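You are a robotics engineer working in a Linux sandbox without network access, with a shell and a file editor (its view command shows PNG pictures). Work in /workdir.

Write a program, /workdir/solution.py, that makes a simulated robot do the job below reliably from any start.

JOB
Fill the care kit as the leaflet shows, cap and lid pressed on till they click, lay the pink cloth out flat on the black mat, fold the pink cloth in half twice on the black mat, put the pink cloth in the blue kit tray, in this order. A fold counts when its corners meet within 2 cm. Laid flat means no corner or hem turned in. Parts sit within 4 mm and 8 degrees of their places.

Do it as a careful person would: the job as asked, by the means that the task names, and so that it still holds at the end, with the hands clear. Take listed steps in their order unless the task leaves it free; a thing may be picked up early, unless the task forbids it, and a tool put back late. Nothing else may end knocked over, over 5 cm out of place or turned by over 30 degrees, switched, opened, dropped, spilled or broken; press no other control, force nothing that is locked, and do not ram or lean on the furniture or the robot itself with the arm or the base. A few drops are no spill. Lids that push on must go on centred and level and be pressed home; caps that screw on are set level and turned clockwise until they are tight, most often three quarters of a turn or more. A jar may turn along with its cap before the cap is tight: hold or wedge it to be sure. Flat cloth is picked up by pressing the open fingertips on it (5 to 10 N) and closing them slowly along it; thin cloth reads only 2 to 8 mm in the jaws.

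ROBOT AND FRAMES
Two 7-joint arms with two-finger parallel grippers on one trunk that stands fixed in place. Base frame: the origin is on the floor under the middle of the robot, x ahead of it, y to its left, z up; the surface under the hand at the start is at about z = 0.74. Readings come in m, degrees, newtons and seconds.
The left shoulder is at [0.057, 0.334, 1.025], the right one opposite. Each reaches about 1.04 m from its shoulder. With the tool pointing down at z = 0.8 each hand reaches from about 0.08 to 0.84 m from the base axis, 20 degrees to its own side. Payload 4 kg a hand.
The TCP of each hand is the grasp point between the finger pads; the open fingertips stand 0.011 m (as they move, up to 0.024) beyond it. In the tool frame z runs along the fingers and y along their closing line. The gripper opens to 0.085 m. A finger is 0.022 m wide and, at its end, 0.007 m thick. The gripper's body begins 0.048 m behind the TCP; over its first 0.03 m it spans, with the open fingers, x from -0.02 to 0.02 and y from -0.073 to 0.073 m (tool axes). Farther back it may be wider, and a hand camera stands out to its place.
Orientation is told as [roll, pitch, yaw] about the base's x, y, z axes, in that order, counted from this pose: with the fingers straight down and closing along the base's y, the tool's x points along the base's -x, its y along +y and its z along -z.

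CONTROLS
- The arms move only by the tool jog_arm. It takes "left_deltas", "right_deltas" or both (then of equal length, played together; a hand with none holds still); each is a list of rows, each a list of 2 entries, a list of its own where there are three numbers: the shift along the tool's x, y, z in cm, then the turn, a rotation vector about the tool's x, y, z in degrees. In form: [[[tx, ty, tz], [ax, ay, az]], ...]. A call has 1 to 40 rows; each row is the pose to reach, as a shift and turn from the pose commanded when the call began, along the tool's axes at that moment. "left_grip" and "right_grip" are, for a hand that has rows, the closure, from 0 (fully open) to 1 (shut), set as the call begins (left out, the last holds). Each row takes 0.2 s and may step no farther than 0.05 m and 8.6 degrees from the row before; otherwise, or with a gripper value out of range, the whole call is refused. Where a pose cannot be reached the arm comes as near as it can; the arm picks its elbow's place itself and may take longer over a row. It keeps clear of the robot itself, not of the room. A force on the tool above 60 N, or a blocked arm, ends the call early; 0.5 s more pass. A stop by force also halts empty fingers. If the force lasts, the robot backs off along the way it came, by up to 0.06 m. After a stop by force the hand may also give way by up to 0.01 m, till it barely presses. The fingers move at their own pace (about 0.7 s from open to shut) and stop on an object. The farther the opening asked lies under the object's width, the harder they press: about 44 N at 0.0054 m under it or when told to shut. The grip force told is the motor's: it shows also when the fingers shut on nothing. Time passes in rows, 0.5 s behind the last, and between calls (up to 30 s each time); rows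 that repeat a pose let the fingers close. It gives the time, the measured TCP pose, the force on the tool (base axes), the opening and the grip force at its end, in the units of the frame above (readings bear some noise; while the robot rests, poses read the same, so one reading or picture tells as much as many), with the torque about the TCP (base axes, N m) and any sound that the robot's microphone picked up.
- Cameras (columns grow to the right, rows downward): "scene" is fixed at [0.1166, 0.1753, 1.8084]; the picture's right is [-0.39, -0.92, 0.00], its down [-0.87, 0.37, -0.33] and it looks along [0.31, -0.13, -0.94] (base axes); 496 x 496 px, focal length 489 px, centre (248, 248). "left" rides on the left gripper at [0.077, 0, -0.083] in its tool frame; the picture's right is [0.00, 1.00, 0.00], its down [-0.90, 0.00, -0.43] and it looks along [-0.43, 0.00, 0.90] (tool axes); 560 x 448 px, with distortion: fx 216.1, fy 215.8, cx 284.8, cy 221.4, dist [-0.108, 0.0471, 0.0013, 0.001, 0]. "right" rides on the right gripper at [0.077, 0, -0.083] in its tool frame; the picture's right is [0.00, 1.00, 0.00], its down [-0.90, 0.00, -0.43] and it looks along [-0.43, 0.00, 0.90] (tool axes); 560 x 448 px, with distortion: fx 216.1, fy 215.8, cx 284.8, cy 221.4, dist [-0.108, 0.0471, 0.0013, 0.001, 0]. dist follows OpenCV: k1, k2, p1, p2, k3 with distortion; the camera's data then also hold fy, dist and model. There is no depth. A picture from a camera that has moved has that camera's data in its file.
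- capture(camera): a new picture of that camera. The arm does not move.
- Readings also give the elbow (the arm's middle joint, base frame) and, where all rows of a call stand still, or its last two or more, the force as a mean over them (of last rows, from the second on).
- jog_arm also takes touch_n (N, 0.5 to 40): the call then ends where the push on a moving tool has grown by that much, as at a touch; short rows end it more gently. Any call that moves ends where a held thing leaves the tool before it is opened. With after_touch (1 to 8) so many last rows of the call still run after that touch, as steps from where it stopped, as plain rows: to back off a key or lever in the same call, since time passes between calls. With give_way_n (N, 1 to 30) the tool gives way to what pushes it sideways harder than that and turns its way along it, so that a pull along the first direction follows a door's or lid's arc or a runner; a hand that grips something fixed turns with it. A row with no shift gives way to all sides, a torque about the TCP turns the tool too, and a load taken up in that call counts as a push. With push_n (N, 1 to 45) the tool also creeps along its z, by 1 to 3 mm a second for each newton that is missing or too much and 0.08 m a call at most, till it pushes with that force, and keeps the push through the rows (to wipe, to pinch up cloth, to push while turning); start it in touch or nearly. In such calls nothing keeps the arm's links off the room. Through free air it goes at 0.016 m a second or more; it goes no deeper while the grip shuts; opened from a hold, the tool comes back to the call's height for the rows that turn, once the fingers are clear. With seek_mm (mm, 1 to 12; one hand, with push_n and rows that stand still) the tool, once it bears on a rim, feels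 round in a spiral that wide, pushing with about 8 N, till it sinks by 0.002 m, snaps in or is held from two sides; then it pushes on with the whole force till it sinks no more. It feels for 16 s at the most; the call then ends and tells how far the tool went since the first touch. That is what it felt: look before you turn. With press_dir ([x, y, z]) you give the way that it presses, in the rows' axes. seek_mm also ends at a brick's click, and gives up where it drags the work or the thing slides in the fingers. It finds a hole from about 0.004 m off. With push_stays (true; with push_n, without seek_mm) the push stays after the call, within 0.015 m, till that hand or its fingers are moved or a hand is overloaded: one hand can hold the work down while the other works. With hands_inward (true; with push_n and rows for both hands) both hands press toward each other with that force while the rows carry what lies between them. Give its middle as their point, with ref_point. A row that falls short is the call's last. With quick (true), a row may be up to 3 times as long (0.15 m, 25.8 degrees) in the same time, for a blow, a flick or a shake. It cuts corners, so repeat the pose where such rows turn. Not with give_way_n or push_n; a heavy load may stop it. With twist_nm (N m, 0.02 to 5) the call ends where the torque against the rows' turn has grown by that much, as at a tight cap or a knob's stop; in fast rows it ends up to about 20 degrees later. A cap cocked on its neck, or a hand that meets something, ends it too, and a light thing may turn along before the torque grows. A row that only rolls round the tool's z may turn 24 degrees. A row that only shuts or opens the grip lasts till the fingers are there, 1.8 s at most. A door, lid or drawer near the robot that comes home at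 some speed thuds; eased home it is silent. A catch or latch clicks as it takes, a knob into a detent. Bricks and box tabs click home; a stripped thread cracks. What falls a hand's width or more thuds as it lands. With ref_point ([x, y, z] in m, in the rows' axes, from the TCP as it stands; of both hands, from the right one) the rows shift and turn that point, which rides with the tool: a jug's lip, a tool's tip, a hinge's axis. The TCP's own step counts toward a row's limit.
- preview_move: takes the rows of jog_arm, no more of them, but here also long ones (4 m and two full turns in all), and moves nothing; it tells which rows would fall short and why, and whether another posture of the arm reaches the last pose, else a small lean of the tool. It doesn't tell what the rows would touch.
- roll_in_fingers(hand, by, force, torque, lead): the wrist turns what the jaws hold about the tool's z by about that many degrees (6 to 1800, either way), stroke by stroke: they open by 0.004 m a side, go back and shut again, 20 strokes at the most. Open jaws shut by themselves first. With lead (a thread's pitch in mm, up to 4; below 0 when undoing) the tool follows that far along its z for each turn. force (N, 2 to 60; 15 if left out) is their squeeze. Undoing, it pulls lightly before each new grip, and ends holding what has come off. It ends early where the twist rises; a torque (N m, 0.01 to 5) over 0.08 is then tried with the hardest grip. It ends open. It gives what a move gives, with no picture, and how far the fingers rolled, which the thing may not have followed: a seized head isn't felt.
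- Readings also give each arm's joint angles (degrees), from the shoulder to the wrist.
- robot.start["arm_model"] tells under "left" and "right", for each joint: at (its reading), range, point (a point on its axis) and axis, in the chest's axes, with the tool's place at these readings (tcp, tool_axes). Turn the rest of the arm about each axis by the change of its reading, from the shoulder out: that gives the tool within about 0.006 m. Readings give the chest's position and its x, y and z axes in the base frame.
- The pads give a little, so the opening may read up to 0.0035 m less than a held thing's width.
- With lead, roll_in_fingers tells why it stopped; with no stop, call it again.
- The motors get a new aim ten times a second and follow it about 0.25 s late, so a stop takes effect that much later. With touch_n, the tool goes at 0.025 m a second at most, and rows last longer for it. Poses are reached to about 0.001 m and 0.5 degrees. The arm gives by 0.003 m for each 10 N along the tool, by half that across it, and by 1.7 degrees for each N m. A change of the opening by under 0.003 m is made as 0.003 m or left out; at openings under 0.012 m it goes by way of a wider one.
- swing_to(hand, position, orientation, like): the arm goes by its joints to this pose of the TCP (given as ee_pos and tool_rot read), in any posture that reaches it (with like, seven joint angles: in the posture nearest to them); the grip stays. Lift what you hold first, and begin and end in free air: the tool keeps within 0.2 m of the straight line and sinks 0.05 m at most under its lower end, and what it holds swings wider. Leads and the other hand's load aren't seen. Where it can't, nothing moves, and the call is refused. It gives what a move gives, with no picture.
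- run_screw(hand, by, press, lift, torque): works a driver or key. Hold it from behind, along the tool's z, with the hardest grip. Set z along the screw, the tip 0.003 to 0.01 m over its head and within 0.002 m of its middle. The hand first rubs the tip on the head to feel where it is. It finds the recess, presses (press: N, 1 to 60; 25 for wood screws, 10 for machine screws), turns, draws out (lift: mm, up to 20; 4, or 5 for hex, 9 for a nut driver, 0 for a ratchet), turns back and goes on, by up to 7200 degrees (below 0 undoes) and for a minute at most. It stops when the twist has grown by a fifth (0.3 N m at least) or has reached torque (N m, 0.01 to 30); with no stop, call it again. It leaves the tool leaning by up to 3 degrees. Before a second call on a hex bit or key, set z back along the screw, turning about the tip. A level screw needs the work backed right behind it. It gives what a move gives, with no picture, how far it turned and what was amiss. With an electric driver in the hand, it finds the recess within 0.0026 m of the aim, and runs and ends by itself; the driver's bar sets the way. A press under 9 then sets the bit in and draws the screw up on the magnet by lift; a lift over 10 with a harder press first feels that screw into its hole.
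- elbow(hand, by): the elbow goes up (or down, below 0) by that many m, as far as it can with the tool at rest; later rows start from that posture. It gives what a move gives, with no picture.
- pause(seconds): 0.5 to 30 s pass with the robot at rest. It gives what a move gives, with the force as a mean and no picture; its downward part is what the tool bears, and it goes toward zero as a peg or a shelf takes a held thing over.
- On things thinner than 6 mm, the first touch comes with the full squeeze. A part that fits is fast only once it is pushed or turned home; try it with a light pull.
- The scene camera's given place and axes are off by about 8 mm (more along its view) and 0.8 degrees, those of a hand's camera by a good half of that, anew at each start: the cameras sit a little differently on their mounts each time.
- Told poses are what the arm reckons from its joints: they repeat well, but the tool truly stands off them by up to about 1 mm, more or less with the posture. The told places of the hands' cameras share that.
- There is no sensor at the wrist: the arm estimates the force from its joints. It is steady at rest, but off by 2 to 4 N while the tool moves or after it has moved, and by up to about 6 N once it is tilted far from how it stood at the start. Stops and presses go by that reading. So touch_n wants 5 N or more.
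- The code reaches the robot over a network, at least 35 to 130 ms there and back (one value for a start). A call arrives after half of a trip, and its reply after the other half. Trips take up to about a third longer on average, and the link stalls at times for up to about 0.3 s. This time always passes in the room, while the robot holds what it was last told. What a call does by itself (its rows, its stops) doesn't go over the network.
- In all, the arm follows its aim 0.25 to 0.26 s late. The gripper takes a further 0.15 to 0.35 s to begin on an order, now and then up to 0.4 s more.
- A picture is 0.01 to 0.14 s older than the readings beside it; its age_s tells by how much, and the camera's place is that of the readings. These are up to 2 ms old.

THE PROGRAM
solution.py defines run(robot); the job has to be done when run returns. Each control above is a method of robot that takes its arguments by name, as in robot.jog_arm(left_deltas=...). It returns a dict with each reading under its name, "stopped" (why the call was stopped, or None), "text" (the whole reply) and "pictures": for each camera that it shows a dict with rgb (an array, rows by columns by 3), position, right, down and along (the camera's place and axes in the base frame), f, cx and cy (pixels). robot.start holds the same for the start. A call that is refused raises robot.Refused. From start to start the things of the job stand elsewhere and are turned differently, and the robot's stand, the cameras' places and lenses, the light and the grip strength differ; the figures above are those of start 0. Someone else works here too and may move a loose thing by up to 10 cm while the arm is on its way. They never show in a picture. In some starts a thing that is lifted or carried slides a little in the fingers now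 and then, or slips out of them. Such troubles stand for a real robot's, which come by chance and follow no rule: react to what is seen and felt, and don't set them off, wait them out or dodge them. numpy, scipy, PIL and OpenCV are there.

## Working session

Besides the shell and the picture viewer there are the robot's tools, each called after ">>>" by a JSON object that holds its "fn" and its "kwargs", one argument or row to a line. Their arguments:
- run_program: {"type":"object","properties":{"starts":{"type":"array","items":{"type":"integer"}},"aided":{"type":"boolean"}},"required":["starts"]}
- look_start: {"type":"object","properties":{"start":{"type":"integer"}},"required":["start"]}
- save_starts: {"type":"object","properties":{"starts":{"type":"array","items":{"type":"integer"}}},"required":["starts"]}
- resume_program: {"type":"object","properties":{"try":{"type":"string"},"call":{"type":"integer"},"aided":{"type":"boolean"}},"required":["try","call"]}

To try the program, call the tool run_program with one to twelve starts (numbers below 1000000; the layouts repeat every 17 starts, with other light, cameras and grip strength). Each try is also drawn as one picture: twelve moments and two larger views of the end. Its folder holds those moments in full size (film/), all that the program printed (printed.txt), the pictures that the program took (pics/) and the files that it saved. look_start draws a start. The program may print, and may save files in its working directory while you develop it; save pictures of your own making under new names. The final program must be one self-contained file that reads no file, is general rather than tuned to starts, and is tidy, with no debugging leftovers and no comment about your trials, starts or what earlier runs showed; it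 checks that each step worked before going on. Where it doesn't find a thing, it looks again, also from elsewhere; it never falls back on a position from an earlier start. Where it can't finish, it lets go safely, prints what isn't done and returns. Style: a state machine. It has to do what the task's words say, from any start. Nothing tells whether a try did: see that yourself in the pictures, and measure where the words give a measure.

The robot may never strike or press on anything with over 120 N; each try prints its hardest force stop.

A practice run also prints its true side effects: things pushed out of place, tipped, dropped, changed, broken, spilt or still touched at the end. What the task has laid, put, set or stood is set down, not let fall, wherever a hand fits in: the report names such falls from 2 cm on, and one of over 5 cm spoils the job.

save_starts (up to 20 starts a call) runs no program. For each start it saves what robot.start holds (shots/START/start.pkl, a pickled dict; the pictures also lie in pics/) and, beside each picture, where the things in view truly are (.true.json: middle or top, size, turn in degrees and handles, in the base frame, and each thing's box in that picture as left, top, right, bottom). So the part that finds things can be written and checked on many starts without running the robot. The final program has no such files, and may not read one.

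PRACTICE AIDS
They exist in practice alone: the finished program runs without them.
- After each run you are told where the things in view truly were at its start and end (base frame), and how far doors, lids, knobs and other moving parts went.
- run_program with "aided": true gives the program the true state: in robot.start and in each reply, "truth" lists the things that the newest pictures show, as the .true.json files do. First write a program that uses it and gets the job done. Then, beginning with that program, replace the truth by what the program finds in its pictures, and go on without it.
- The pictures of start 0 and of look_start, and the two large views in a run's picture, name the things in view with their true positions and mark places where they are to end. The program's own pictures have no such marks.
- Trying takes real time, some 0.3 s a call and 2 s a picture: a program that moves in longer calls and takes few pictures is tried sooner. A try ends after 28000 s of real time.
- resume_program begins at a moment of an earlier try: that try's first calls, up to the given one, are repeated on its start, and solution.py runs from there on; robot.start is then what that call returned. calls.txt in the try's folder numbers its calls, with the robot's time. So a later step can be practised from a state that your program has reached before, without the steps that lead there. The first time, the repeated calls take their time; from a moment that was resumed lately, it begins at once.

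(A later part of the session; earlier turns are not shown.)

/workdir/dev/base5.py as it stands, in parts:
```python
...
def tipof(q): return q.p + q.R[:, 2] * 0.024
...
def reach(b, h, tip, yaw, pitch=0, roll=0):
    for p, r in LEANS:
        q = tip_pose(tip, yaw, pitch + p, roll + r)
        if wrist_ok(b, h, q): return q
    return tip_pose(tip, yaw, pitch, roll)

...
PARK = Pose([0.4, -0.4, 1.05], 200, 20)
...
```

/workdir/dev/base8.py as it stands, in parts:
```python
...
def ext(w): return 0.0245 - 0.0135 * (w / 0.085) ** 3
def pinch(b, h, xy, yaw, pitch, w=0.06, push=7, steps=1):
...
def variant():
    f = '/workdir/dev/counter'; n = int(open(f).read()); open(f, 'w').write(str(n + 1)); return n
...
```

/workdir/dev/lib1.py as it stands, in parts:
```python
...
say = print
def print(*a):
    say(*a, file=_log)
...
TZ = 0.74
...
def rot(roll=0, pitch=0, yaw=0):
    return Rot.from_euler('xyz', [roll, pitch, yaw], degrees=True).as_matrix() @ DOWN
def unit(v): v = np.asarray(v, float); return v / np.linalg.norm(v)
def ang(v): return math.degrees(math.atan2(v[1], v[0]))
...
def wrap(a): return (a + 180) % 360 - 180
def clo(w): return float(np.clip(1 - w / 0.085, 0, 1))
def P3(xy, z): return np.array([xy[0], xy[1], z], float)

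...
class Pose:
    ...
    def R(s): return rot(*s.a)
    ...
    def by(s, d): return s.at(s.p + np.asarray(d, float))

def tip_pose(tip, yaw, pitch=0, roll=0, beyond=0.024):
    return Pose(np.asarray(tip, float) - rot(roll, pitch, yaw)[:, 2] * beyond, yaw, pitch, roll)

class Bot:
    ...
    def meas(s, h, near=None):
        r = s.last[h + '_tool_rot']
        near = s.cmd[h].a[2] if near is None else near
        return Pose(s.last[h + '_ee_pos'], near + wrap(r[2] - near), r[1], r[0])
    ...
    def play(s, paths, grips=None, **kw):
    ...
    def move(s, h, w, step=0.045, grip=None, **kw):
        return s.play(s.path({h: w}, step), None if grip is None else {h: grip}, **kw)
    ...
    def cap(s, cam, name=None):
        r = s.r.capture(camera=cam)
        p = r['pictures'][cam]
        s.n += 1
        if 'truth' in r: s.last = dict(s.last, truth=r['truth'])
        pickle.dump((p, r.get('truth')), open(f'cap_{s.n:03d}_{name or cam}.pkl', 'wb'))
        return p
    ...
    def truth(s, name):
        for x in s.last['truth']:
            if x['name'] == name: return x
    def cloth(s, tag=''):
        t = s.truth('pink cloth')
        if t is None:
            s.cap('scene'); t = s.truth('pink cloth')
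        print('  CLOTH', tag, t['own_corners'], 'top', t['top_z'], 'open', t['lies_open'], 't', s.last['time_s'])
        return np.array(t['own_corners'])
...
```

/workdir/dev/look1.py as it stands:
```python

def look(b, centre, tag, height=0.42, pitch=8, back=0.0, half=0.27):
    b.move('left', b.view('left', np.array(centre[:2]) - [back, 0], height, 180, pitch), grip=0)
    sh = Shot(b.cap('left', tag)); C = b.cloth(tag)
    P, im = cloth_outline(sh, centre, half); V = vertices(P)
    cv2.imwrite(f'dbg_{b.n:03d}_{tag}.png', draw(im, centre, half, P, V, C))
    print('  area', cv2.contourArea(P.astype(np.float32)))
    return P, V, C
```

>>> {"fn": "resume_program", "kwargs": {
  "try": "runs/011_start16",
  "call": 75,
  "aided": true
}}

```text
start 16: the program ran to its end; ended at 227 s after 27 calls; force stops 0; side effects: none; picture: runs/016_start16/film.png
truly, at the start (base frame, m): blue mist bottle middle [0.272, -0.573, 0.784], turned 11.0 degrees; red dust blower middle [0.515, -0.448, 0.784], turned 177.0 degrees; silver polish tin middle [0.275, -0.458, 0.755], turned -63.0 degrees; brown dropper bottle middle [0.399, -0.407, 0.774], turned 155.0 degrees; green swab tube middle [0.582, -0.399, 0.773], turned -68.0 degrees; yellow port brush middle [0.44, -0.506, 0.77], turned -65.0 degrees; orange pump cap middle [0.391, -0.458, 0.754], turned -70.0 degrees; purple tin lid middle [0.362, -0.528, 0.745], turned 7.0 degrees; pink cloth middle [0.716, 0.1, 0.761], its own corners [[0.788, 0.025, 0.748], [0.738, 0.111, 0.743], [0.696, 0.21, 0.741], [0.672, 0.021, 0.742]], 29% lying open; black mat top [0.432, 0.08, 0.74], turned -90.0 degrees; kit case top [0.472, -0.26, 0.744], turned -90.0 degrees; blue kit tray middle [0.425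, -0.26, 0.752], turned -90.0 degrees; pocketed middle frame middle [0.447, -0.675, 0.756], turned -90.0 degrees; care kit leaflet middle [0.731, -0.249, 0.873], turned -84.0 degrees; wide parts rest middle [0.447, -0.725, 0.746], turned -90.0 degrees
truly, at the end (base frame, m): blue mist bottle middle [0.272, -0.573, 0.784], turned 11.0 degrees; red dust blower middle [0.515, -0.448, 0.784], turned 177.0 degrees; silver polish tin middle [0.275, -0.458, 0.755], turned -63.0 degrees; brown dropper bottle middle [0.399, -0.407, 0.774], turned 155.0 degrees; green swab tube middle [0.582, -0.399, 0.773], turned -68.0 degrees; yellow port brush middle [0.44, -0.506, 0.77], turned -65.0 degrees; orange pump cap middle [0.391, -0.458, 0.754], turned -70.0 degrees; purple tin lid middle [0.362, -0.528, 0.745], turned 7.0 degrees; pink cloth middle [0.477, 0.081, 0.744], its own corners [[0.5, -0.058, 0.758], [0.531, -0.062, 0.744], [0.524, 0.225, 0.746], [0.492, 0.19, 0.742]], 42% lying open; black mat top [0.432, 0.08, 0.74], turned -90.0 degrees; kit case top [0.472, -0.26, 0.744], turned -90.0 degrees; blue kit tray middle [0.425, -0.26, 0.752], turned -90.0 degrees; pocketed middle frame middle [0.447, -0.675, 0.756], turned -90.0 degrees; care kit leaflet middle [0.731, -0.249, 0.873], turned -84.0 degrees
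```

>>> {"fn": "resume_program", "kwargs": {
  "try": "runs/011_start16",
  "call": 75,
  "aided": true
}}

```text
start 16: the program ran to its end; ended at 224 s after 27 calls; force stops 0; side effects: none; picture: runs/017_start16/film.png
truly, at the start (base frame, m): blue mist bottle middle [0.272, -0.573, 0.784], turned 11.0 degrees; red dust blower middle [0.515, -0.448, 0.784], turned 177.0 degrees; silver polish tin middle [0.275, -0.458, 0.755], turned -63.0 degrees; brown dropper bottle middle [0.399, -0.407, 0.774], turned 155.0 degrees; green swab tube middle [0.582, -0.399, 0.773], turned -68.0 degrees; yellow port brush middle [0.44, -0.506, 0.77], turned -65.0 degrees; orange pump cap middle [0.391, -0.458, 0.754], turned -70.0 degrees; purple tin lid middle [0.362, -0.528, 0.745], turned 7.0 degrees; pink cloth middle [0.716, 0.1, 0.761], its own corners [[0.788, 0.025, 0.748], [0.738, 0.111, 0.743], [0.696, 0.21, 0.741], [0.672, 0.021, 0.742]], 29% lying open; black mat top [0.432, 0.08, 0.74], turned -90.0 degrees; kit case top [0.472, -0.26, 0.744], turned -90.0 degrees; blue kit tray middle [0.425, -0.26, 0.752], turned -90.0 degrees; pocketed middle frame middle [0.447, -0.675, 0.756], turned -90.0 degrees; care kit leaflet middle [0.731, -0.249, 0.873], turned -84.0 degrees; wide parts rest middle [0.447, -0.725, 0.746], turned -90.0 degrees
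truly, at the end (base frame, m): blue mist bottle middle [0.272, -0.573, 0.784], turned 11.0 degrees; red dust blower middle [0.515, -0.448, 0.784], turned 177.0 degrees; silver polish tin middle [0.275, -0.458, 0.755], turned -63.0 degrees; brown dropper bottle middle [0.399, -0.407, 0.774], turned 155.0 degrees; green swab tube middle [0.582, -0.399, 0.773], turned -68.0 degrees; yellow port brush middle [0.44, -0.506, 0.77], turned -65.0 degrees; orange pump cap middle [0.391, -0.458, 0.754], turned -70.0 degrees; purple tin lid middle [0.362, -0.528, 0.745], turned 7.0 degrees; pink cloth middle [0.494, 0.076, 0.744], its own corners [[0.517, -0.052, 0.743], [0.539, -0.07, 0.743], [0.527, 0.22, 0.745], [0.498, 0.188, 0.742]], 44% lying open; black mat top [0.432, 0.08, 0.74], turned -90.0 degrees; kit case top [0.472, -0.26, 0.744], turned -90.0 degrees; blue kit tray middle [0.425, -0.26, 0.752], turned -90.0 degrees; pocketed middle frame middle [0.447, -0.675, 0.756], turned -90.0 degrees; care kit leaflet middle [0.731, -0.249, 0.873], turned -84.0 degrees
```

```bash
cd /workdir; grep -hE "variant|HELD|GAP|CLOTH (down|free)|!!" runs/01[567]*/log.txt | tr -s ' '; python3 dev/mm.py '01[567]' '-3:' 3 1.0
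```

```text
variant {'kind': 'across', 'w': 0.035, 'e': -0.005, 'steps': 5}
 HELD left 3 [-0. 10. -3.] 0.0021 6.6
 HELD right 0 [ -1. -12. 16.] 0.0021 4.3
 CLOTH down [[0.506, -0.066, 0.763], [0.534, -0.071, 0.748], [0.533, 0.221, 0.747], [0.501, 0.217, 0.742]] top 0.771 open 0.5 t 212.9
GAP held [[-28.0, 5.0, 15.0], [-32.0, -4.0, -5.0]]
 CLOTH free [[0.559, -0.058, 0.745], [0.56, -0.072, 0.745], [0.531, 0.219, 0.747], [0.536, 0.214, 0.759]] top 0.759 open 0.51 t 220.8
GAP free [[-1.0, 14.0, 0.0], [5.0, -5.0, 12.0]]
variant {'kind': 'bis', 'w': 0.04, 'e': 0.0, 'steps': 5}
 HELD left 3 [-1. -2. -4.] 0.0021 31.3
 HELD right 0 [-1. -1. -1.] 0.0046 5.2
 CLOTH down [[0.509, -0.043, 0.743], [0.531, -0.062, 0.742], [0.524, 0.225, 0.747], [0.497, 0.202, 0.743]] top 0.764 open 0.41 t 208.0
GAP held [[-22.0, 19.0, 1.0], [-27.0, -23.0, -4.0]]
 CLOTH free [[0.5, -0.058, 0.758], [0.531, -0.062, 0.744], [0.524, 0.225, 0.746], [0.492, 0.19, 0.742]] top 0.767 open 0.42 t 217.0
GAP free [[-31.0, 4.0, 14.0], [-32.0, -35.0, -4.0]]
variant {'kind': 'along', 'w': 0.04, 'e': -0.003, 'steps': 5}
 HELD left 3 [-0. 1. 0.] 0.0024 6.6
 HELD right 0 [-12. 0. -1.] 0.0021 31.6
 CLOTH down [[0.515, -0.043, 0.743], [0.539, -0.069, 0.742], [0.527, 0.22, 0.746], [0.512, 0.188, 0.748]] top 0.765 open 0.43 t 208.0
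GAP held [[-24.0, 26.0, 1.0], [-15.0, -32.0, 2.0]]
 CLOTH free [[0.517, -0.052, 0.743], [0.539, -0.07, 0.743], [0.527, 0.22, 0.745], [0.498, 0.188, 0.742]] top 0.764 open 0.44 t 214.8
GAP free [[-22.0, 18.0, 0.0], [-29.0, -32.0, -3.0]]
```

View /workdir/v/m.png

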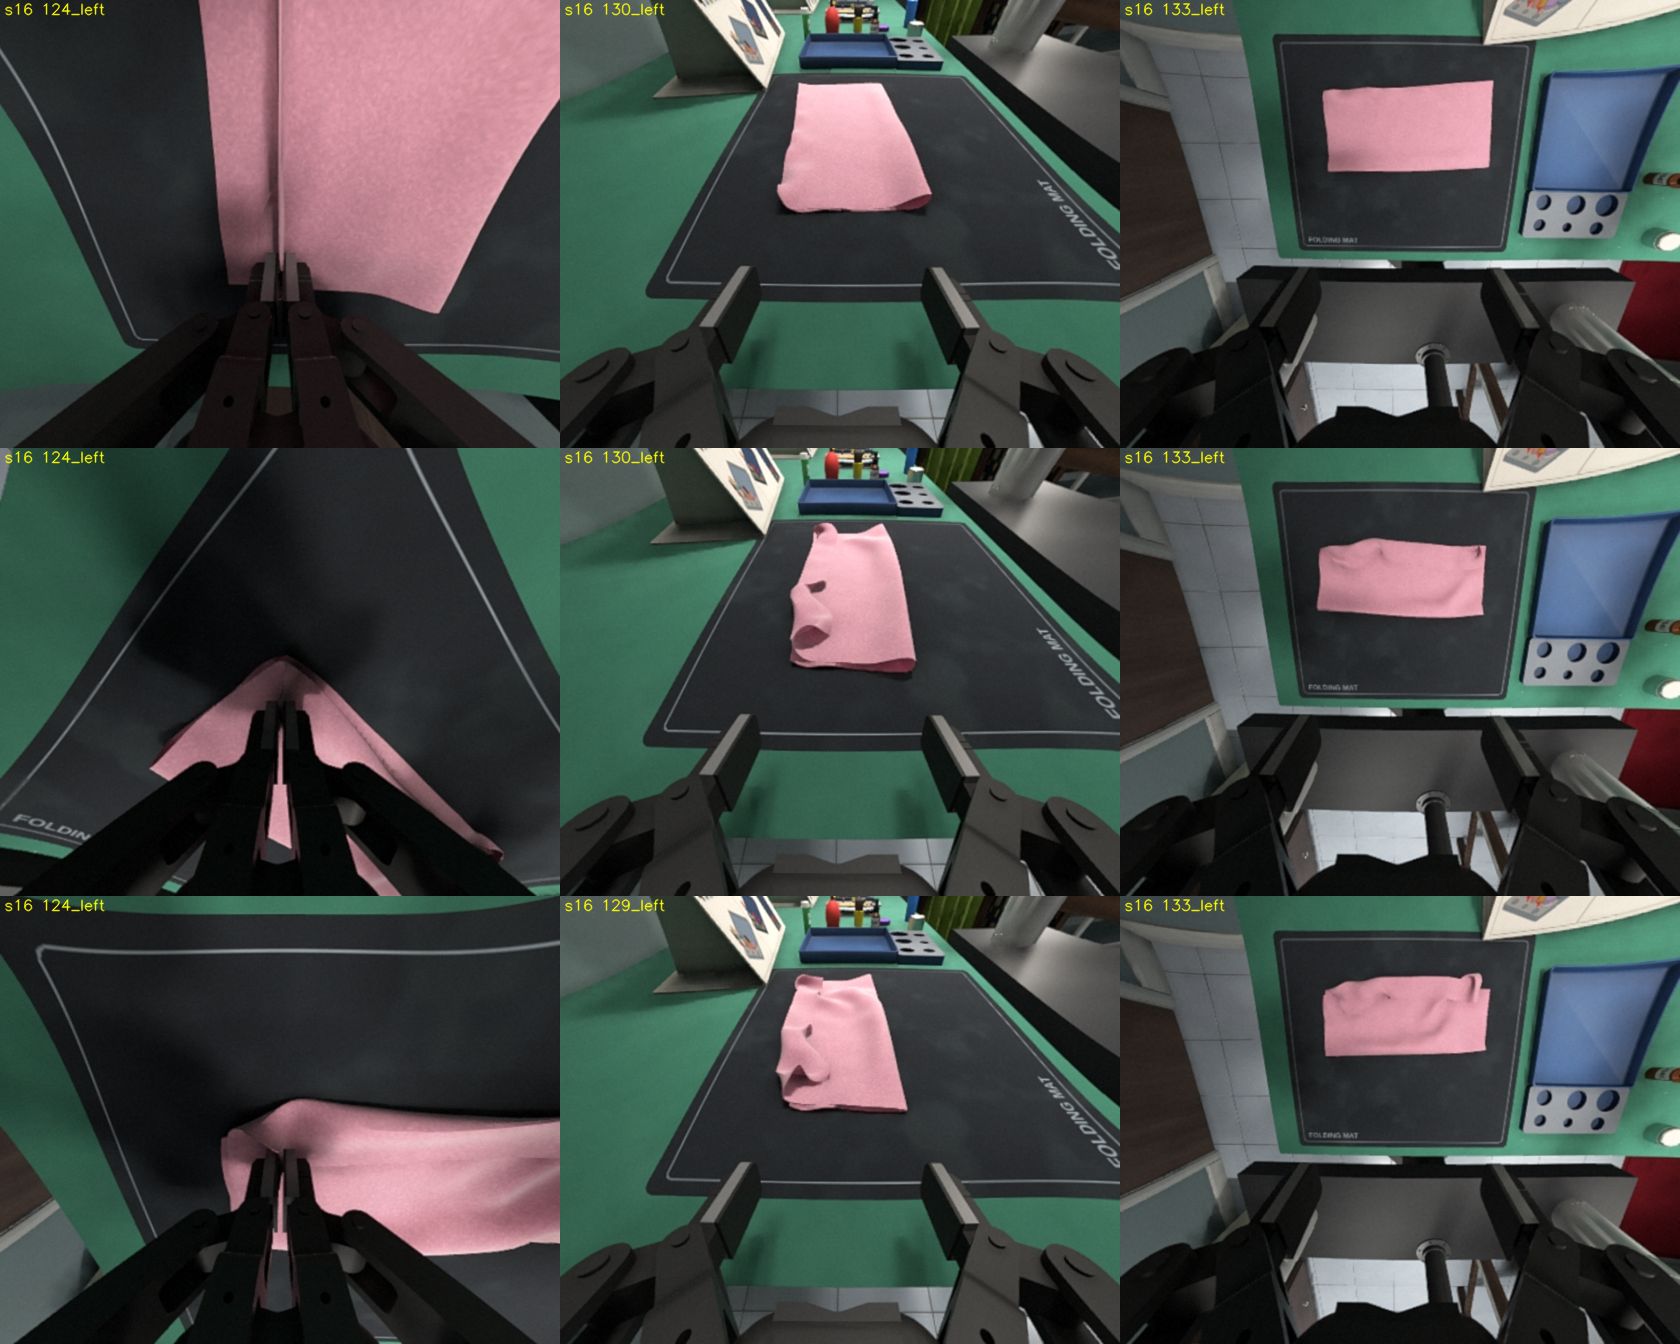

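```bash
cd /workdir; tail -2 runs/015_start16/calls.txt
cat > dev/exp8.py <<'E'
VAR = [dict(a=0.07, w=0.035, e=-0.005, lean=0), dict(a=0.045, w=0.04, e=-0.008, lean=35), dict(a=0.06, w=0.035, e=-0.005, lean=35)]
def gaps2(C): return np.round([(C[0] - C[3]) * 1000, (C[1] - C[2]) * 1000, (C[0] - C[1]) * 1000, (C[3] - C[2]) * 1000]).tolist()
def run(robot):
    b = Bot(robot); T = VAR[variant()]; print('variant', T)
    b.cap('scene'); C = b.cloth(); h = 'left'
    w, e = T['w'], T['e']
    n = unit(C[2] - C[1])[:2]; u = np.array([-n[1], n[0]])
    xy = C[1][:2] + u * T['a'] + n * (e + w / 2)
    yaw = 180 + wrap(ang(n) - 90)
    pinch(b, h, xy, yaw, 0, w, steps=5)
    C = b.cloth(); end = C[2][:2] + u * T['a'] - n * 0.028
    mid = (xy + end) / 2; r = np.linalg.norm(end - xy) / 2
    def at(t): return tip_pose(P3(mid - unit(end - xy) * r * math.cos(t), TZ + 0.010 + 0.92 * r * math.sin(t)), yaw, 0, T['lean'] * t / math.pi)
    b.move('right', [reach(b, 'right', P3([0.3, -0.15], 0.95), 200, 30), tip_pose([0.30, 0.0, 0.80], 200, 55)], grip=0)
    for t0, t1 in ((0, 0.5), (0.5, 0.8), (0.8, 1.0)):
        b.move(h, [at(t * math.pi) for t in np.linspace(t0, t1, 5)[1:]], step=0.02); C = b.cloth('way'); b.cap('right', 'way')
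    print('GAP held', gaps2(C))
    q = b.cmd[h]
    b.play({h: [q] * 3}, {h: clo(0.03)}); b.move(h, [q.by([0, 0, 0.04]), q.by([0, 0, 0.15])]); C = b.cloth('free'); print('GAP free', gaps2(C))
    b.cap('right', 'free'); b.move('right', PARK)
    look(b, np.array([0.47, 0.12, 0.74]), 'top', 0.3)
E
echo 0 > dev/counter; cat dev/lib1.py dev/vis1.py dev/look1.py dev/base5.py dev/base8.py dev/exp8.py > solution.py; python3 -c "
import os;os.environ['OFFLINE']='1'
exec(open('/workdir/dev/lib1.py').read()); say(rot(35,0,180)[:,2])"
```

```text
101 228.1 s jog_arm
102 228.2 s capture
[-7.02428547e-17 -5.73576436e-01 -8.19152044e-01]
```

```bash
cd /workdir; sed -i "s/\[reach(b, 'right', P3(\[0.3, -0.15\], 0.95), 200, 30), tip_pose(\[0.30, 0.0, 0.80\], 200, 55)\]/tip_pose([0.42, -0.2, 0.85], 255, 45)/" dev/exp8.py; cat dev/lib1.py dev/vis1.py dev/look1.py dev/base5.py dev/base8.py dev/exp8.py > solution.py; grep -n "255, 45" solution.py
```

```text
388:    b.move('right', tip_pose([0.42, -0.2, 0.85], 255, 45), grip=0)
```

>>> {"fn": "resume_program", "kwargs": {
  "try": "runs/015_start16",
  "call": 102,
  "aided": true
}}

```text
start 16: the program ran to its end; ended at 262 s after 22 calls; force stops 0; side effects: none; picture: runs/018_start16/film.png
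truly, at the start (base frame, m): blue mist bottle middle [0.272, -0.573, 0.784], turned 11.0 degrees; red dust blower middle [0.515, -0.448, 0.784], turned 177.0 degrees; silver polish tin middle [0.275, -0.458, 0.755], turned -63.0 degrees; brown dropper bottle middle [0.399, -0.407, 0.774], turned 155.0 degrees; green swab tube middle [0.582, -0.399, 0.773], turned -68.0 degrees; yellow port brush middle [0.44, -0.506, 0.77], turned -65.0 degrees; orange pump cap middle [0.391, -0.458, 0.754], turned -70.0 degrees; purple tin lid middle [0.362, -0.528, 0.745], turned 7.0 degrees; pink cloth middle [0.716, 0.1, 0.761], its own corners [[0.788, 0.025, 0.748], [0.738, 0.111, 0.743], [0.696, 0.21, 0.741], [0.672, 0.021, 0.742]], 29% lying open; black mat top [0.432, 0.08, 0.74], turned -90.0 degrees; kit case top [0.472, -0.26, 0.744], turned -90.0 degrees; blue kit tray middle [0.425, -0.26, 0.752], turned -90.0 degrees; pocketed middle frame middle [0.447, -0.675, 0.756], turned -90.0 degrees; care kit leaflet middle [0.731, -0.249, 0.873], turned -84.0 degrees; wide parts rest middle [0.447, -0.725, 0.746], turned -90.0 degrees
truly, at the end (base frame, m): blue mist bottle middle [0.272, -0.573, 0.784], turned 11.0 degrees; red dust blower middle [0.515, -0.448, 0.784], turned 177.0 degrees; silver polish tin middle [0.275, -0.458, 0.755], turned -63.0 degrees; brown dropper bottle middle [0.399, -0.407, 0.774], turned 155.0 degrees; green swab tube middle [0.582, -0.399, 0.773], turned -68.0 degrees; yellow port brush middle [0.44, -0.506, 0.77], turned -65.0 degrees; orange pump cap middle [0.391, -0.458, 0.754], turned -70.0 degrees; purple tin lid middle [0.362, -0.528, 0.745], turned 7.0 degrees; pink cloth middle [0.481, 0.12, 0.746], its own corners [[0.522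, 0.206, 0.759], [0.584, 0.054, 0.741], [0.529, 0.217, 0.741], [0.537, 0.206, 0.755]], 33% lying open; black mat top [0.432, 0.08, 0.74], turned -90.0 degrees; kit case top [0.472, -0.26, 0.744], turned -90.0 degrees; blue kit tray middle [0.425, -0.26, 0.752], turned -90.0 degrees; pocketed middle frame middle [0.447, -0.675, 0.756], turned -90.0 degrees; care kit leaflet middle [0.731, -0.249, 0.873], turned -84.0 degrees; wide parts rest middle [0.447, -0.725, 0.746], turned -90.0 degrees
```

>>> {"fn": "resume_program", "kwargs": {
  "try": "runs/015_start16",
  "call": 102,
  "aided": true
}}

```text
start 16: the program ran to its end; ended at 259 s after 22 calls; force stops 0; side effects: none; picture: runs/019_start16/film.png
truly, at the start (base frame, m): blue mist bottle middle [0.272, -0.573, 0.784], turned 11.0 degrees; red dust blower middle [0.515, -0.448, 0.784], turned 177.0 degrees; silver polish tin middle [0.275, -0.458, 0.755], turned -63.0 degrees; brown dropper bottle middle [0.399, -0.407, 0.774], turned 155.0 degrees; green swab tube middle [0.582, -0.399, 0.773], turned -68.0 degrees; yellow port brush middle [0.44, -0.506, 0.77], turned -65.0 degrees; orange pump cap middle [0.391, -0.458, 0.754], turned -70.0 degrees; purple tin lid middle [0.362, -0.528, 0.745], turned 7.0 degrees; pink cloth middle [0.716, 0.1, 0.761], its own corners [[0.788, 0.025, 0.748], [0.738, 0.111, 0.743], [0.696, 0.21, 0.741], [0.672, 0.021, 0.742]], 29% lying open; black mat top [0.432, 0.08, 0.74], turned -90.0 degrees; kit case top [0.472, -0.26, 0.744], turned -90.0 degrees; blue kit tray middle [0.425, -0.26, 0.752], turned -90.0 degrees; pocketed middle frame middle [0.447, -0.675, 0.756], turned -90.0 degrees; care kit leaflet middle [0.731, -0.249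, 0.873], turned -84.0 degrees; wide parts rest middle [0.447, -0.725, 0.746], turned -90.0 degrees
truly, at the end (base frame, m): blue mist bottle middle [0.272, -0.573, 0.784], turned 11.0 degrees; red dust blower middle [0.515, -0.448, 0.784], turned 177.0 degrees; silver polish tin middle [0.275, -0.458, 0.755], turned -63.0 degrees; brown dropper bottle middle [0.399, -0.407, 0.774], turned 155.0 degrees; green swab tube middle [0.582, -0.399, 0.773], turned -68.0 degrees; yellow port brush middle [0.44, -0.506, 0.77], turned -65.0 degrees; orange pump cap middle [0.391, -0.458, 0.754], turned -70.0 degrees; purple tin lid middle [0.362, -0.528, 0.745], turned 7.0 degrees; pink cloth middle [0.485, 0.117, 0.746], its own corners [[0.519, 0.213, 0.748], [0.573, -0.006, 0.741], [0.531, 0.219, 0.741], [0.54, 0.214, 0.755]], 34% lying open; black mat top [0.432, 0.08, 0.74], turned -90.0 degrees; kit case top [0.472, -0.26, 0.744], turned -90.0 degrees; blue kit tray middle [0.425, -0.26, 0.752], turned -90.0 degrees; pocketed middle frame middle [0.447, -0.675, 0.756], turned -90.0 degrees; care kit leaflet middle [0.731, -0.249, 0.873], turned -84.0 degrees; wide parts rest middle [0.447, -0.725, 0.746], turned -90.0 degrees
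```

```bash
cd /workdir; grep -hE "variant|HELD|GAP|CLOTH (way|free)|!!" runs/01[89]*/log.txt | tr -s ' '; python3 dev/mm.py '01[89]' '-5:' 5 0.9 '(90,40,490,360)'
```

```text
variant {'a': 0.07, 'w': 0.035, 'e': -0.005, 'lean': 0}
 HELD left 0 [68. 1. 19.] 0.0018 32.1
 CLOTH way [[0.542, 0.056, 0.875], [0.57, -0.044, 0.77], [0.529, 0.216, 0.746], [0.536, 0.204, 0.759]] top 0.879 open 0.4 t 249.9
 CLOTH way [[0.531, 0.149, 0.828], [0.582, 0.055, 0.741], [0.529, 0.216, 0.746], [0.536, 0.204, 0.759]] top 0.831 open 0.34 t 252.2
 CLOTH way [[0.524, 0.202, 0.761], [0.583, 0.055, 0.741], [0.529, 0.217, 0.741], [0.537, 0.206, 0.755]] top 0.774 open 0.33 t 253.8
GAP held [[-13.0, -4.0, 6.0], [54.0, -162.0, 0.0], [-59.0, 147.0, 20.0], [8.0, -11.0, 14.0]]
 CLOTH free [[0.522, 0.206, 0.759], [0.584, 0.054, 0.741], [0.529, 0.217, 0.741], [0.537, 0.206, 0.755]] top 0.773 open 0.33 t 257.3
GAP free [[-15.0, 0.0, 4.0], [55.0, -163.0, 0.0], [-62.0, 152.0, 18.0], [8.0, -11.0, 14.0]]
variant {'a': 0.045, 'w': 0.04, 'e': -0.008, 'lean': 35}
 HELD left 0 [43. -1. 15.] 0.0018 9.3
 CLOTH way [[0.539, 0.076, 0.875], [0.557, -0.072, 0.749], [0.53, 0.218, 0.746], [0.54, 0.207, 0.759]] top 0.876 open 0.43 t 246.3
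 CLOTH way [[0.527, 0.179, 0.822], [0.573, -0.011, 0.741], [0.53, 0.218, 0.746], [0.54, 0.207, 0.759]] top 0.828 open 0.35 t 248.6
 CLOTH way [[0.528, 0.191, 0.763], [0.573, -0.006, 0.741], [0.53, 0.218, 0.745], [0.54, 0.208, 0.758]] top 0.775 open 0.34 t 250.2
GAP held [[-12.0, -17.0, 5.0], [43.0, -224.0, -4.0], [-45.0, 197.0, 22.0], [10.0, -10.0, 13.0]]
 CLOTH free [[0.519, 0.213, 0.748], [0.573, -0.006, 0.741], [0.531, 0.219, 0.741], [0.54, 0.214, 0.755]] top 0.773 open 0.34 t 253.3
GAP free [[-21.0, -1.0, -7.0], [42.0, -225.0, 0.0], [-54.0, 219.0, 7.0], [9.0, -5.0, 14.0]]
```

View /workdir/v/m.png

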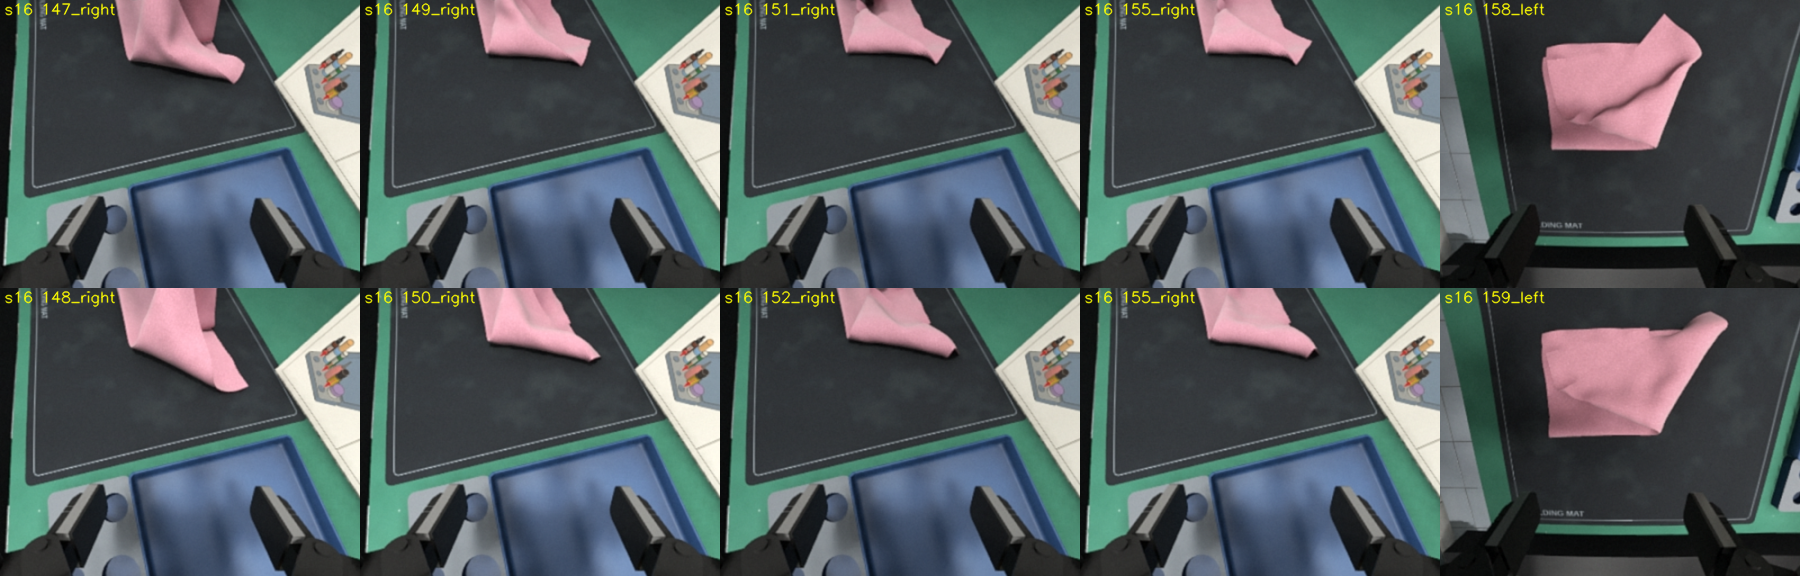

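```bash
cd /workdir; cat > dev/exp8.py <<'E'
def pinch2(b, h, xy, n, w, push=7, steps=5, shift=0.5, roll=0):
    yaw = 180 + (ang(n) + 180) % 180 - 90
    q = tip_pose(P3(xy, TZ), yaw, 0, roll)
    b.move(h, [reach(b, h, P3(xy, TZ + 0.05), yaw, 0), tip_pose(P3(xy, TZ + 0.002), yaw, 0, roll, beyond=ext(w))], grip=clo(w))
    d = (q.R.T @ [0, 0, -1.0]).tolist()
    b.play({h: [b.cmd[h]] * 3}, push_n=push, press_dir=d)
    dw = (w - 0.008) / steps
    for i in range(1, steps):
        b.play({h: [b.cmd[h].at(P3(xy + n * dw * i * shift, b.cmd[h].p[2]))]}, {h: clo(w - dw * i)}, push_n=push, press_dir=d)
    xy = xy + n * w * shift
    b.play({h: [b.cmd[h].at(P3(xy, b.cmd[h].p[2]))] * 5}, {h: 1.0}, push_n=push, press_dir=d)
    return tip_pose(P3(xy, TZ), yaw, 0)

def test(b, end, a, w, e, **kw):
    h = 'left'; C = b.cloth(); lo, hi, far = (1, 0, 2) if end == 'R' else (2, 3, 1)
    n = unit(C[far] - C[lo])[:2]; u = np.array([-n[1], n[0]]) * (1 if end == 'R' else -1)
    strip = (C[hi] - C[lo])[:2] @ n
    xy = C[lo][:2] + u * a + n * (e + w / 2)
    q = pinch2(b, h, xy, n, w, **kw)
    b.move(h, q.by(P3(n * 0.015, 0.05)), step=0.015, grip=1.0)
    C = b.cloth(); t = tipof(b.meas(h)); b.cap(h, 'held')
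    rel = lambda p: np.round([(p - t)[:2] @ u * 1000, (p - t)[:2] @ n * 1000, (p - t)[2] * 1000])
    msg = f"TEST {end} strip={strip*1000:.0f} w={w} e={e} {kw} -> w={b.last[h+'_gripper_width']} gf={b.last[h+'_gripper_force']} bottom={rel(C[lo])} top={rel(C[hi])}"
    b.move(h, q.by([0, 0, 0.006]), step=0.015)
    b.play({h: [b.cmd[h]] * 2}, {h: clo(0.03)})
    b.move(h, b.cmd[h].by([0, 0, 0.06]))
    print(msg)
A = dict(w=0.035, e=0.008); B = dict(w=0.04, e=-0.004)
VAR = [[('R', dict(A)), ('L', dict(B)), ('R', dict(B)), ('L', dict(B, push=15))],
       [('R', dict(A, shift=0)), ('L', dict(B, push=15)), ('R', dict(A)), ('L', dict(w=0.06, e=0.004))],
       [('R', dict(B, push=12)), ('L', dict(w=0.045, e=0.003, push=10)), ('R', dict(A)), ('L', dict(B, push=12))]]
def run(robot):
    b = Bot(robot); T = VAR[variant()]
    b.cap('scene')
    for end, kw in T: test(b, end, 0.05, **kw)
E
echo 0 > dev/counter; cat dev/lib1.py dev/vis1.py dev/look1.py dev/base5.py dev/base8.py dev/exp8.py > solution.py
```

```text
(no output)
```

>>> {"fn": "resume_program", "kwargs": {
  "try": "runs/015_start16",
  "call": 102,
  "aided": true
}}

```text
start 16: the program ran to its end; ended at 294 s after 49 calls; force stops 0; side effects: none; picture: runs/020_start16/film.png
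truly, at the start (base frame, m): blue mist bottle middle [0.272, -0.573, 0.784], turned 11.0 degrees; red dust blower middle [0.515, -0.448, 0.784], turned 177.0 degrees; silver polish tin middle [0.275, -0.458, 0.755], turned -63.0 degrees; brown dropper bottle middle [0.399, -0.407, 0.774], turned 155.0 degrees; green swab tube middle [0.582, -0.399, 0.773], turned -68.0 degrees; yellow port brush middle [0.44, -0.506, 0.77], turned -65.0 degrees; orange pump cap middle [0.391, -0.458, 0.754], turned -70.0 degrees; purple tin lid middle [0.362, -0.528, 0.745], turned 7.0 degrees; pink cloth middle [0.716, 0.1, 0.761], its own corners [[0.788, 0.025, 0.748], [0.738, 0.111, 0.743], [0.696, 0.21, 0.741], [0.672, 0.021, 0.742]], 29% lying open; black mat top [0.432, 0.08, 0.74], turned -90.0 degrees; kit case top [0.472, -0.26, 0.744], turned -90.0 degrees; blue kit tray middle [0.425, -0.26, 0.752], turned -90.0 degrees; pocketed middle frame middle [0.447, -0.675, 0.756], turned -90.0 degrees; care kit leaflet middle [0.731, -0.249, 0.873], turned -84.0 degrees; wide parts rest middle [0.447, -0.725, 0.746], turned -90.0 degrees
truly, at the end (base frame, m): blue mist bottle middle [0.272, -0.573, 0.784], turned 11.0 degrees; red dust blower middle [0.515, -0.448, 0.784], turned 177.0 degrees; silver polish tin middle [0.275, -0.458, 0.755], turned -63.0 degrees; brown dropper bottle middle [0.399, -0.407, 0.774], turned 155.0 degrees; green swab tube middle [0.582, -0.399, 0.773], turned -68.0 degrees; yellow port brush middle [0.44, -0.506, 0.77], turned -65.0 degrees; orange pump cap middle [0.391, -0.458, 0.754], turned -70.0 degrees; purple tin lid middle [0.362, -0.528, 0.745], turned 7.0 degrees; pink cloth middle [0.481, 0.066, 0.744], its own corners [[0.547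, -0.069, 0.749], [0.559, -0.071, 0.747], [0.533, 0.19, 0.741], [0.541, 0.196, 0.751]], 47% lying open; black mat top [0.432, 0.08, 0.74], turned -90.0 degrees; kit case top [0.472, -0.26, 0.744], turned -90.0 degrees; blue kit tray middle [0.425, -0.26, 0.752], turned -90.0 degrees; pocketed middle frame middle [0.447, -0.675, 0.756], turned -90.0 degrees; care kit leaflet middle [0.731, -0.249, 0.873], turned -84.0 degrees
```

>>> {"fn": "resume_program", "kwargs": {
  "try": "runs/015_start16",
  "call": 102,
  "aided": true
}}

```text
start 16: the program ran to its end; ended at 293 s after 49 calls; force stops 0; side effects: none; picture: runs/021_start16/film.png
truly, at the start (base frame, m): blue mist bottle middle [0.272, -0.573, 0.784], turned 11.0 degrees; red dust blower middle [0.515, -0.448, 0.784], turned 177.0 degrees; silver polish tin middle [0.275, -0.458, 0.755], turned -63.0 degrees; brown dropper bottle middle [0.399, -0.407, 0.774], turned 155.0 degrees; green swab tube middle [0.582, -0.399, 0.773], turned -68.0 degrees; yellow port brush middle [0.44, -0.506, 0.77], turned -65.0 degrees; orange pump cap middle [0.391, -0.458, 0.754], turned -70.0 degrees; purple tin lid middle [0.362, -0.528, 0.745], turned 7.0 degrees; pink cloth middle [0.716, 0.1, 0.761], its own corners [[0.788, 0.025, 0.748], [0.738, 0.111, 0.743], [0.696, 0.21, 0.741], [0.672, 0.021, 0.742]], 29% lying open; black mat top [0.432, 0.08, 0.74], turned -90.0 degrees; kit case top [0.472, -0.26, 0.744], turned -90.0 degrees; blue kit tray middle [0.425, -0.26, 0.752], turned -90.0 degrees; pocketed middle frame middle [0.447, -0.675, 0.756], turned -90.0 degrees; care kit leaflet middle [0.731, -0.249, 0.873], turned -84.0 degrees; wide parts rest middle [0.447, -0.725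, 0.746], turned -90.0 degrees
truly, at the end (base frame, m): blue mist bottle middle [0.272, -0.573, 0.784], turned 11.0 degrees; red dust blower middle [0.515, -0.448, 0.784], turned 177.0 degrees; silver polish tin middle [0.275, -0.458, 0.755], turned -63.0 degrees; brown dropper bottle middle [0.399, -0.407, 0.774], turned 155.0 degrees; green swab tube middle [0.582, -0.399, 0.773], turned -68.0 degrees; yellow port brush middle [0.44, -0.506, 0.77], turned -65.0 degrees; orange pump cap middle [0.391, -0.458, 0.754], turned -70.0 degrees; purple tin lid middle [0.362, -0.528, 0.745], turned 7.0 degrees; pink cloth middle [0.483, 0.065, 0.745], its own corners [[0.545, -0.066, 0.743], [0.558, -0.072, 0.747], [0.515, 0.181, 0.741], [0.547, 0.198, 0.757]], 46% lying open; black mat top [0.432, 0.08, 0.74], turned -90.0 degrees; kit case top [0.472, -0.26, 0.744], turned -90.0 degrees; blue kit tray middle [0.425, -0.26, 0.752], turned -90.0 degrees; pocketed middle frame middle [0.447, -0.675, 0.756], turned -90.0 degrees; care kit leaflet middle [0.731, -0.249, 0.873], turned -84.0 degrees
```

>>> {"fn": "resume_program", "kwargs": {
  "try": "runs/015_start16",
  "call": 102,
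  "aided": true
}}

```text
start 16: the program ran to its end; ended at 297 s after 49 calls; force stops 0; side effects: none; picture: runs/022_start16/film.png
truly, at the start (base frame, m): blue mist bottle middle [0.272, -0.573, 0.784], turned 11.0 degrees; red dust blower middle [0.515, -0.448, 0.784], turned 177.0 degrees; silver polish tin middle [0.275, -0.458, 0.755], turned -63.0 degrees; brown dropper bottle middle [0.399, -0.407, 0.774], turned 155.0 degrees; green swab tube middle [0.582, -0.399, 0.773], turned -68.0 degrees; yellow port brush middle [0.44, -0.506, 0.77], turned -65.0 degrees; orange pump cap middle [0.391, -0.458, 0.754], turned -70.0 degrees; purple tin lid middle [0.362, -0.528, 0.745], turned 7.0 degrees; pink cloth middle [0.716, 0.1, 0.761], its own corners [[0.788, 0.025, 0.748], [0.738, 0.111, 0.743], [0.696, 0.21, 0.741], [0.672, 0.021, 0.742]], 29% lying open; black mat top [0.432, 0.08, 0.74], turned -90.0 degrees; kit case top [0.472, -0.26, 0.744], turned -90.0 degrees; blue kit tray middle [0.425, -0.26, 0.752], turned -90.0 degrees; pocketed middle frame middle [0.447, -0.675, 0.756], turned -90.0 degrees; care kit leaflet middle [0.731, -0.249, 0.873], turned -84.0 degrees; wide parts rest middle [0.447, -0.725, 0.746], turned -90.0 degrees
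truly, at the end (base frame, m): blue mist bottle middle [0.272, -0.573, 0.784], turned 11.0 degrees; red dust blower middle [0.515, -0.448, 0.784], turned 177.0 degrees; silver polish tin middle [0.275, -0.458, 0.755], turned -63.0 degrees; brown dropper bottle middle [0.399, -0.407, 0.774], turned 155.0 degrees; green swab tube middle [0.582, -0.399, 0.773], turned -68.0 degrees; yellow port brush middle [0.44, -0.506, 0.77], turned -65.0 degrees; orange pump cap middle [0.391, -0.458, 0.754], turned -70.0 degrees; purple tin lid middle [0.362, -0.528, 0.745], turned 7.0 degrees; pink cloth middle [0.481, 0.066, 0.746], its own corners [[0.561, -0.023, 0.757], [0.559, -0.07, 0.748], [0.517, 0.208, 0.751], [0.531, 0.179, 0.75]], 45% lying open; black mat top [0.432, 0.08, 0.74], turned -90.0 degrees; kit case top [0.472, -0.26, 0.744], turned -90.0 degrees; blue kit tray middle [0.425, -0.26, 0.752], turned -90.0 degrees; pocketed middle frame middle [0.447, -0.675, 0.756], turned -90.0 degrees; care kit leaflet middle [0.731, -0.249, 0.873], turned -84.0 degrees
```

```bash
cd /workdir; grep -hE "TEST|!!" runs/02[012]*/log.txt | tr -s ' '; python3 dev/mm.py '02[012]' '-4:' 4 0.8 '(60,0,500,340)'
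```

```text
TEST R strip=14 w=0.035 e=0.008 {} -> w=0.0024 gf=3.5 bottom=[-50. -59. -39.] top=[-48. -13. 4.]
TEST L strip=4 w=0.04 e=-0.004 {} -> w=0.0049 gf=5.4 bottom=[-41. -17. 5.] top=[-51. -21. 18.]
TEST R strip=20 w=0.04 e=-0.004 {} -> w=0.0 gf=25.1 bottom=[-51. -53. -39.] top=[-39. -37. -24.]
TEST L strip=6 w=0.04 e=-0.004 {'push': 15} -> w=0.0035 gf=31.9 bottom=[-44. -18. 5.] top=[-59. -20. 16.]
TEST R strip=14 w=0.035 e=0.008 {'shift': 0} -> w=0.0021 gf=31.3 bottom=[-50. -40. -39.] top=[-48. -12. 3.]
TEST L strip=16 w=0.04 e=-0.004 {'push': 15} -> w=0.0021 gf=7.8 bottom=[-35. -48. -35.] top=[-65. 0. 17.]
TEST R strip=-0 w=0.035 e=0.008 {} -> w=0.0021 gf=32.2 bottom=[-48. -59. -41.] top=[-42. -22. 2.]
TEST L strip=17 w=0.06 e=0.004 {} -> w=0.0024 gf=7.5 bottom=[-38. -21. 15.] top=[-60. -30. 28.]
TEST R strip=14 w=0.04 e=-0.004 {'push': 12} -> w=0.0021 gf=32.1 bottom=[-52. -52. -34.] top=[-30. 12. 28.]
TEST L strip=6 w=0.045 e=0.003 {'push': 10} -> w=0.0018 gf=32.3 bottom=[-52. -63. -40.] top=[-18. -27. 18.]
TEST R strip=27 w=0.035 e=0.008 {} -> w=0.0021 gf=7.5 bottom=[-49. -59. -39.] top=[-48. 15. 15.]
TEST L strip=21 w=0.04 e=-0.004 {'push': 12} -> w=0.0018 gf=31.7 bottom=[-39. -8. 14.] top=[-53. -3. -10.]
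```

View /workdir/v/m.png

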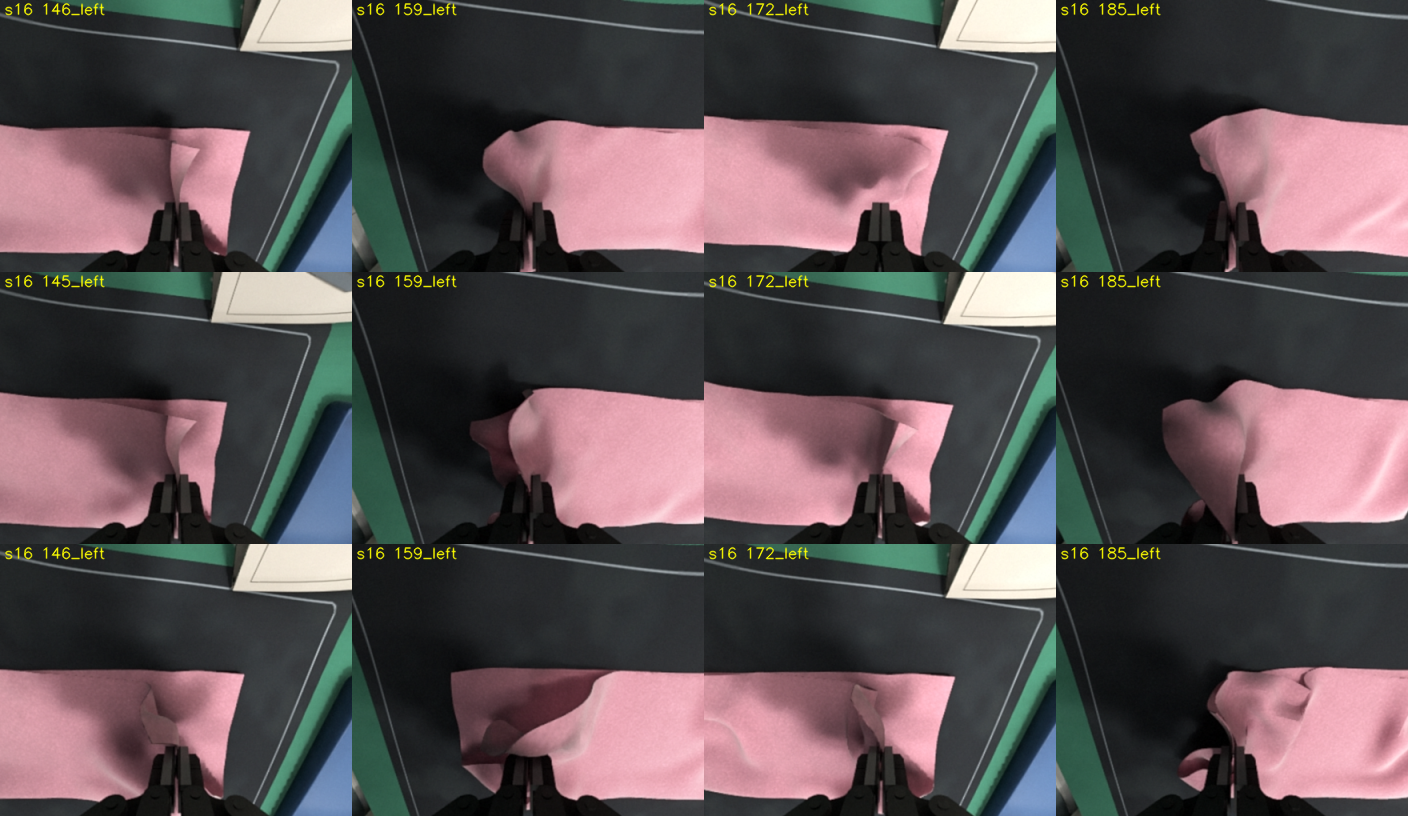

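```bash
cd /workdir; python3 - <<'E'
s=open('dev/exp8.py').read()
s=s.replace("""{h: clo(w - dw * i)}, push_n=push, press_dir=d)
""","""{h: clo(w - dw * i)}, push_n=push, press_dir=d)
        C = np.array(b.truth('pink cloth')['own_corners']); b.trace.append((round((C[b.lo] - b.c0)[:2] @ n * 1000), round((C[b.lo][2] - TZ) * 1000)))
""")
s=s.replace("    strip =","    b.lo = lo; b.c0 = C[lo]; b.trace = []\n    strip =")
s=s.replace("    print(msg)","    print(msg, 'a', a, b.trace)")
s=s[:s.index('A = dict')]+'''
VAR = [[('R', 0.016, dict(w=0.04, e=-0.004, steps=8)), ('R', 0.05, dict(w=0.07, e=0.008, steps=10))],
       [('R', 0.05, dict(w=0.07, e=-0.004, steps=10))],
       [('R', 0.016, dict(w=0.06, e=0.008, steps=8, shift=0))],
       [('R', 0.016, dict(w=0.04, e=0.008, steps=8, push=3, shift=0.5))]]
def run(robot):
    b = Bot(robot); T = VAR[variant()]
    b.cap('scene')
    for end, a, kw in T: test(b, end, a, **kw)
'''
open('dev/exp8.py','w').write(s)
E
echo 0 > dev/counter; cat dev/lib1.py dev/vis1.py dev/look1.py dev/base5.py dev/base8.py dev/exp8.py > solution.py
```

```text
(no output)
```

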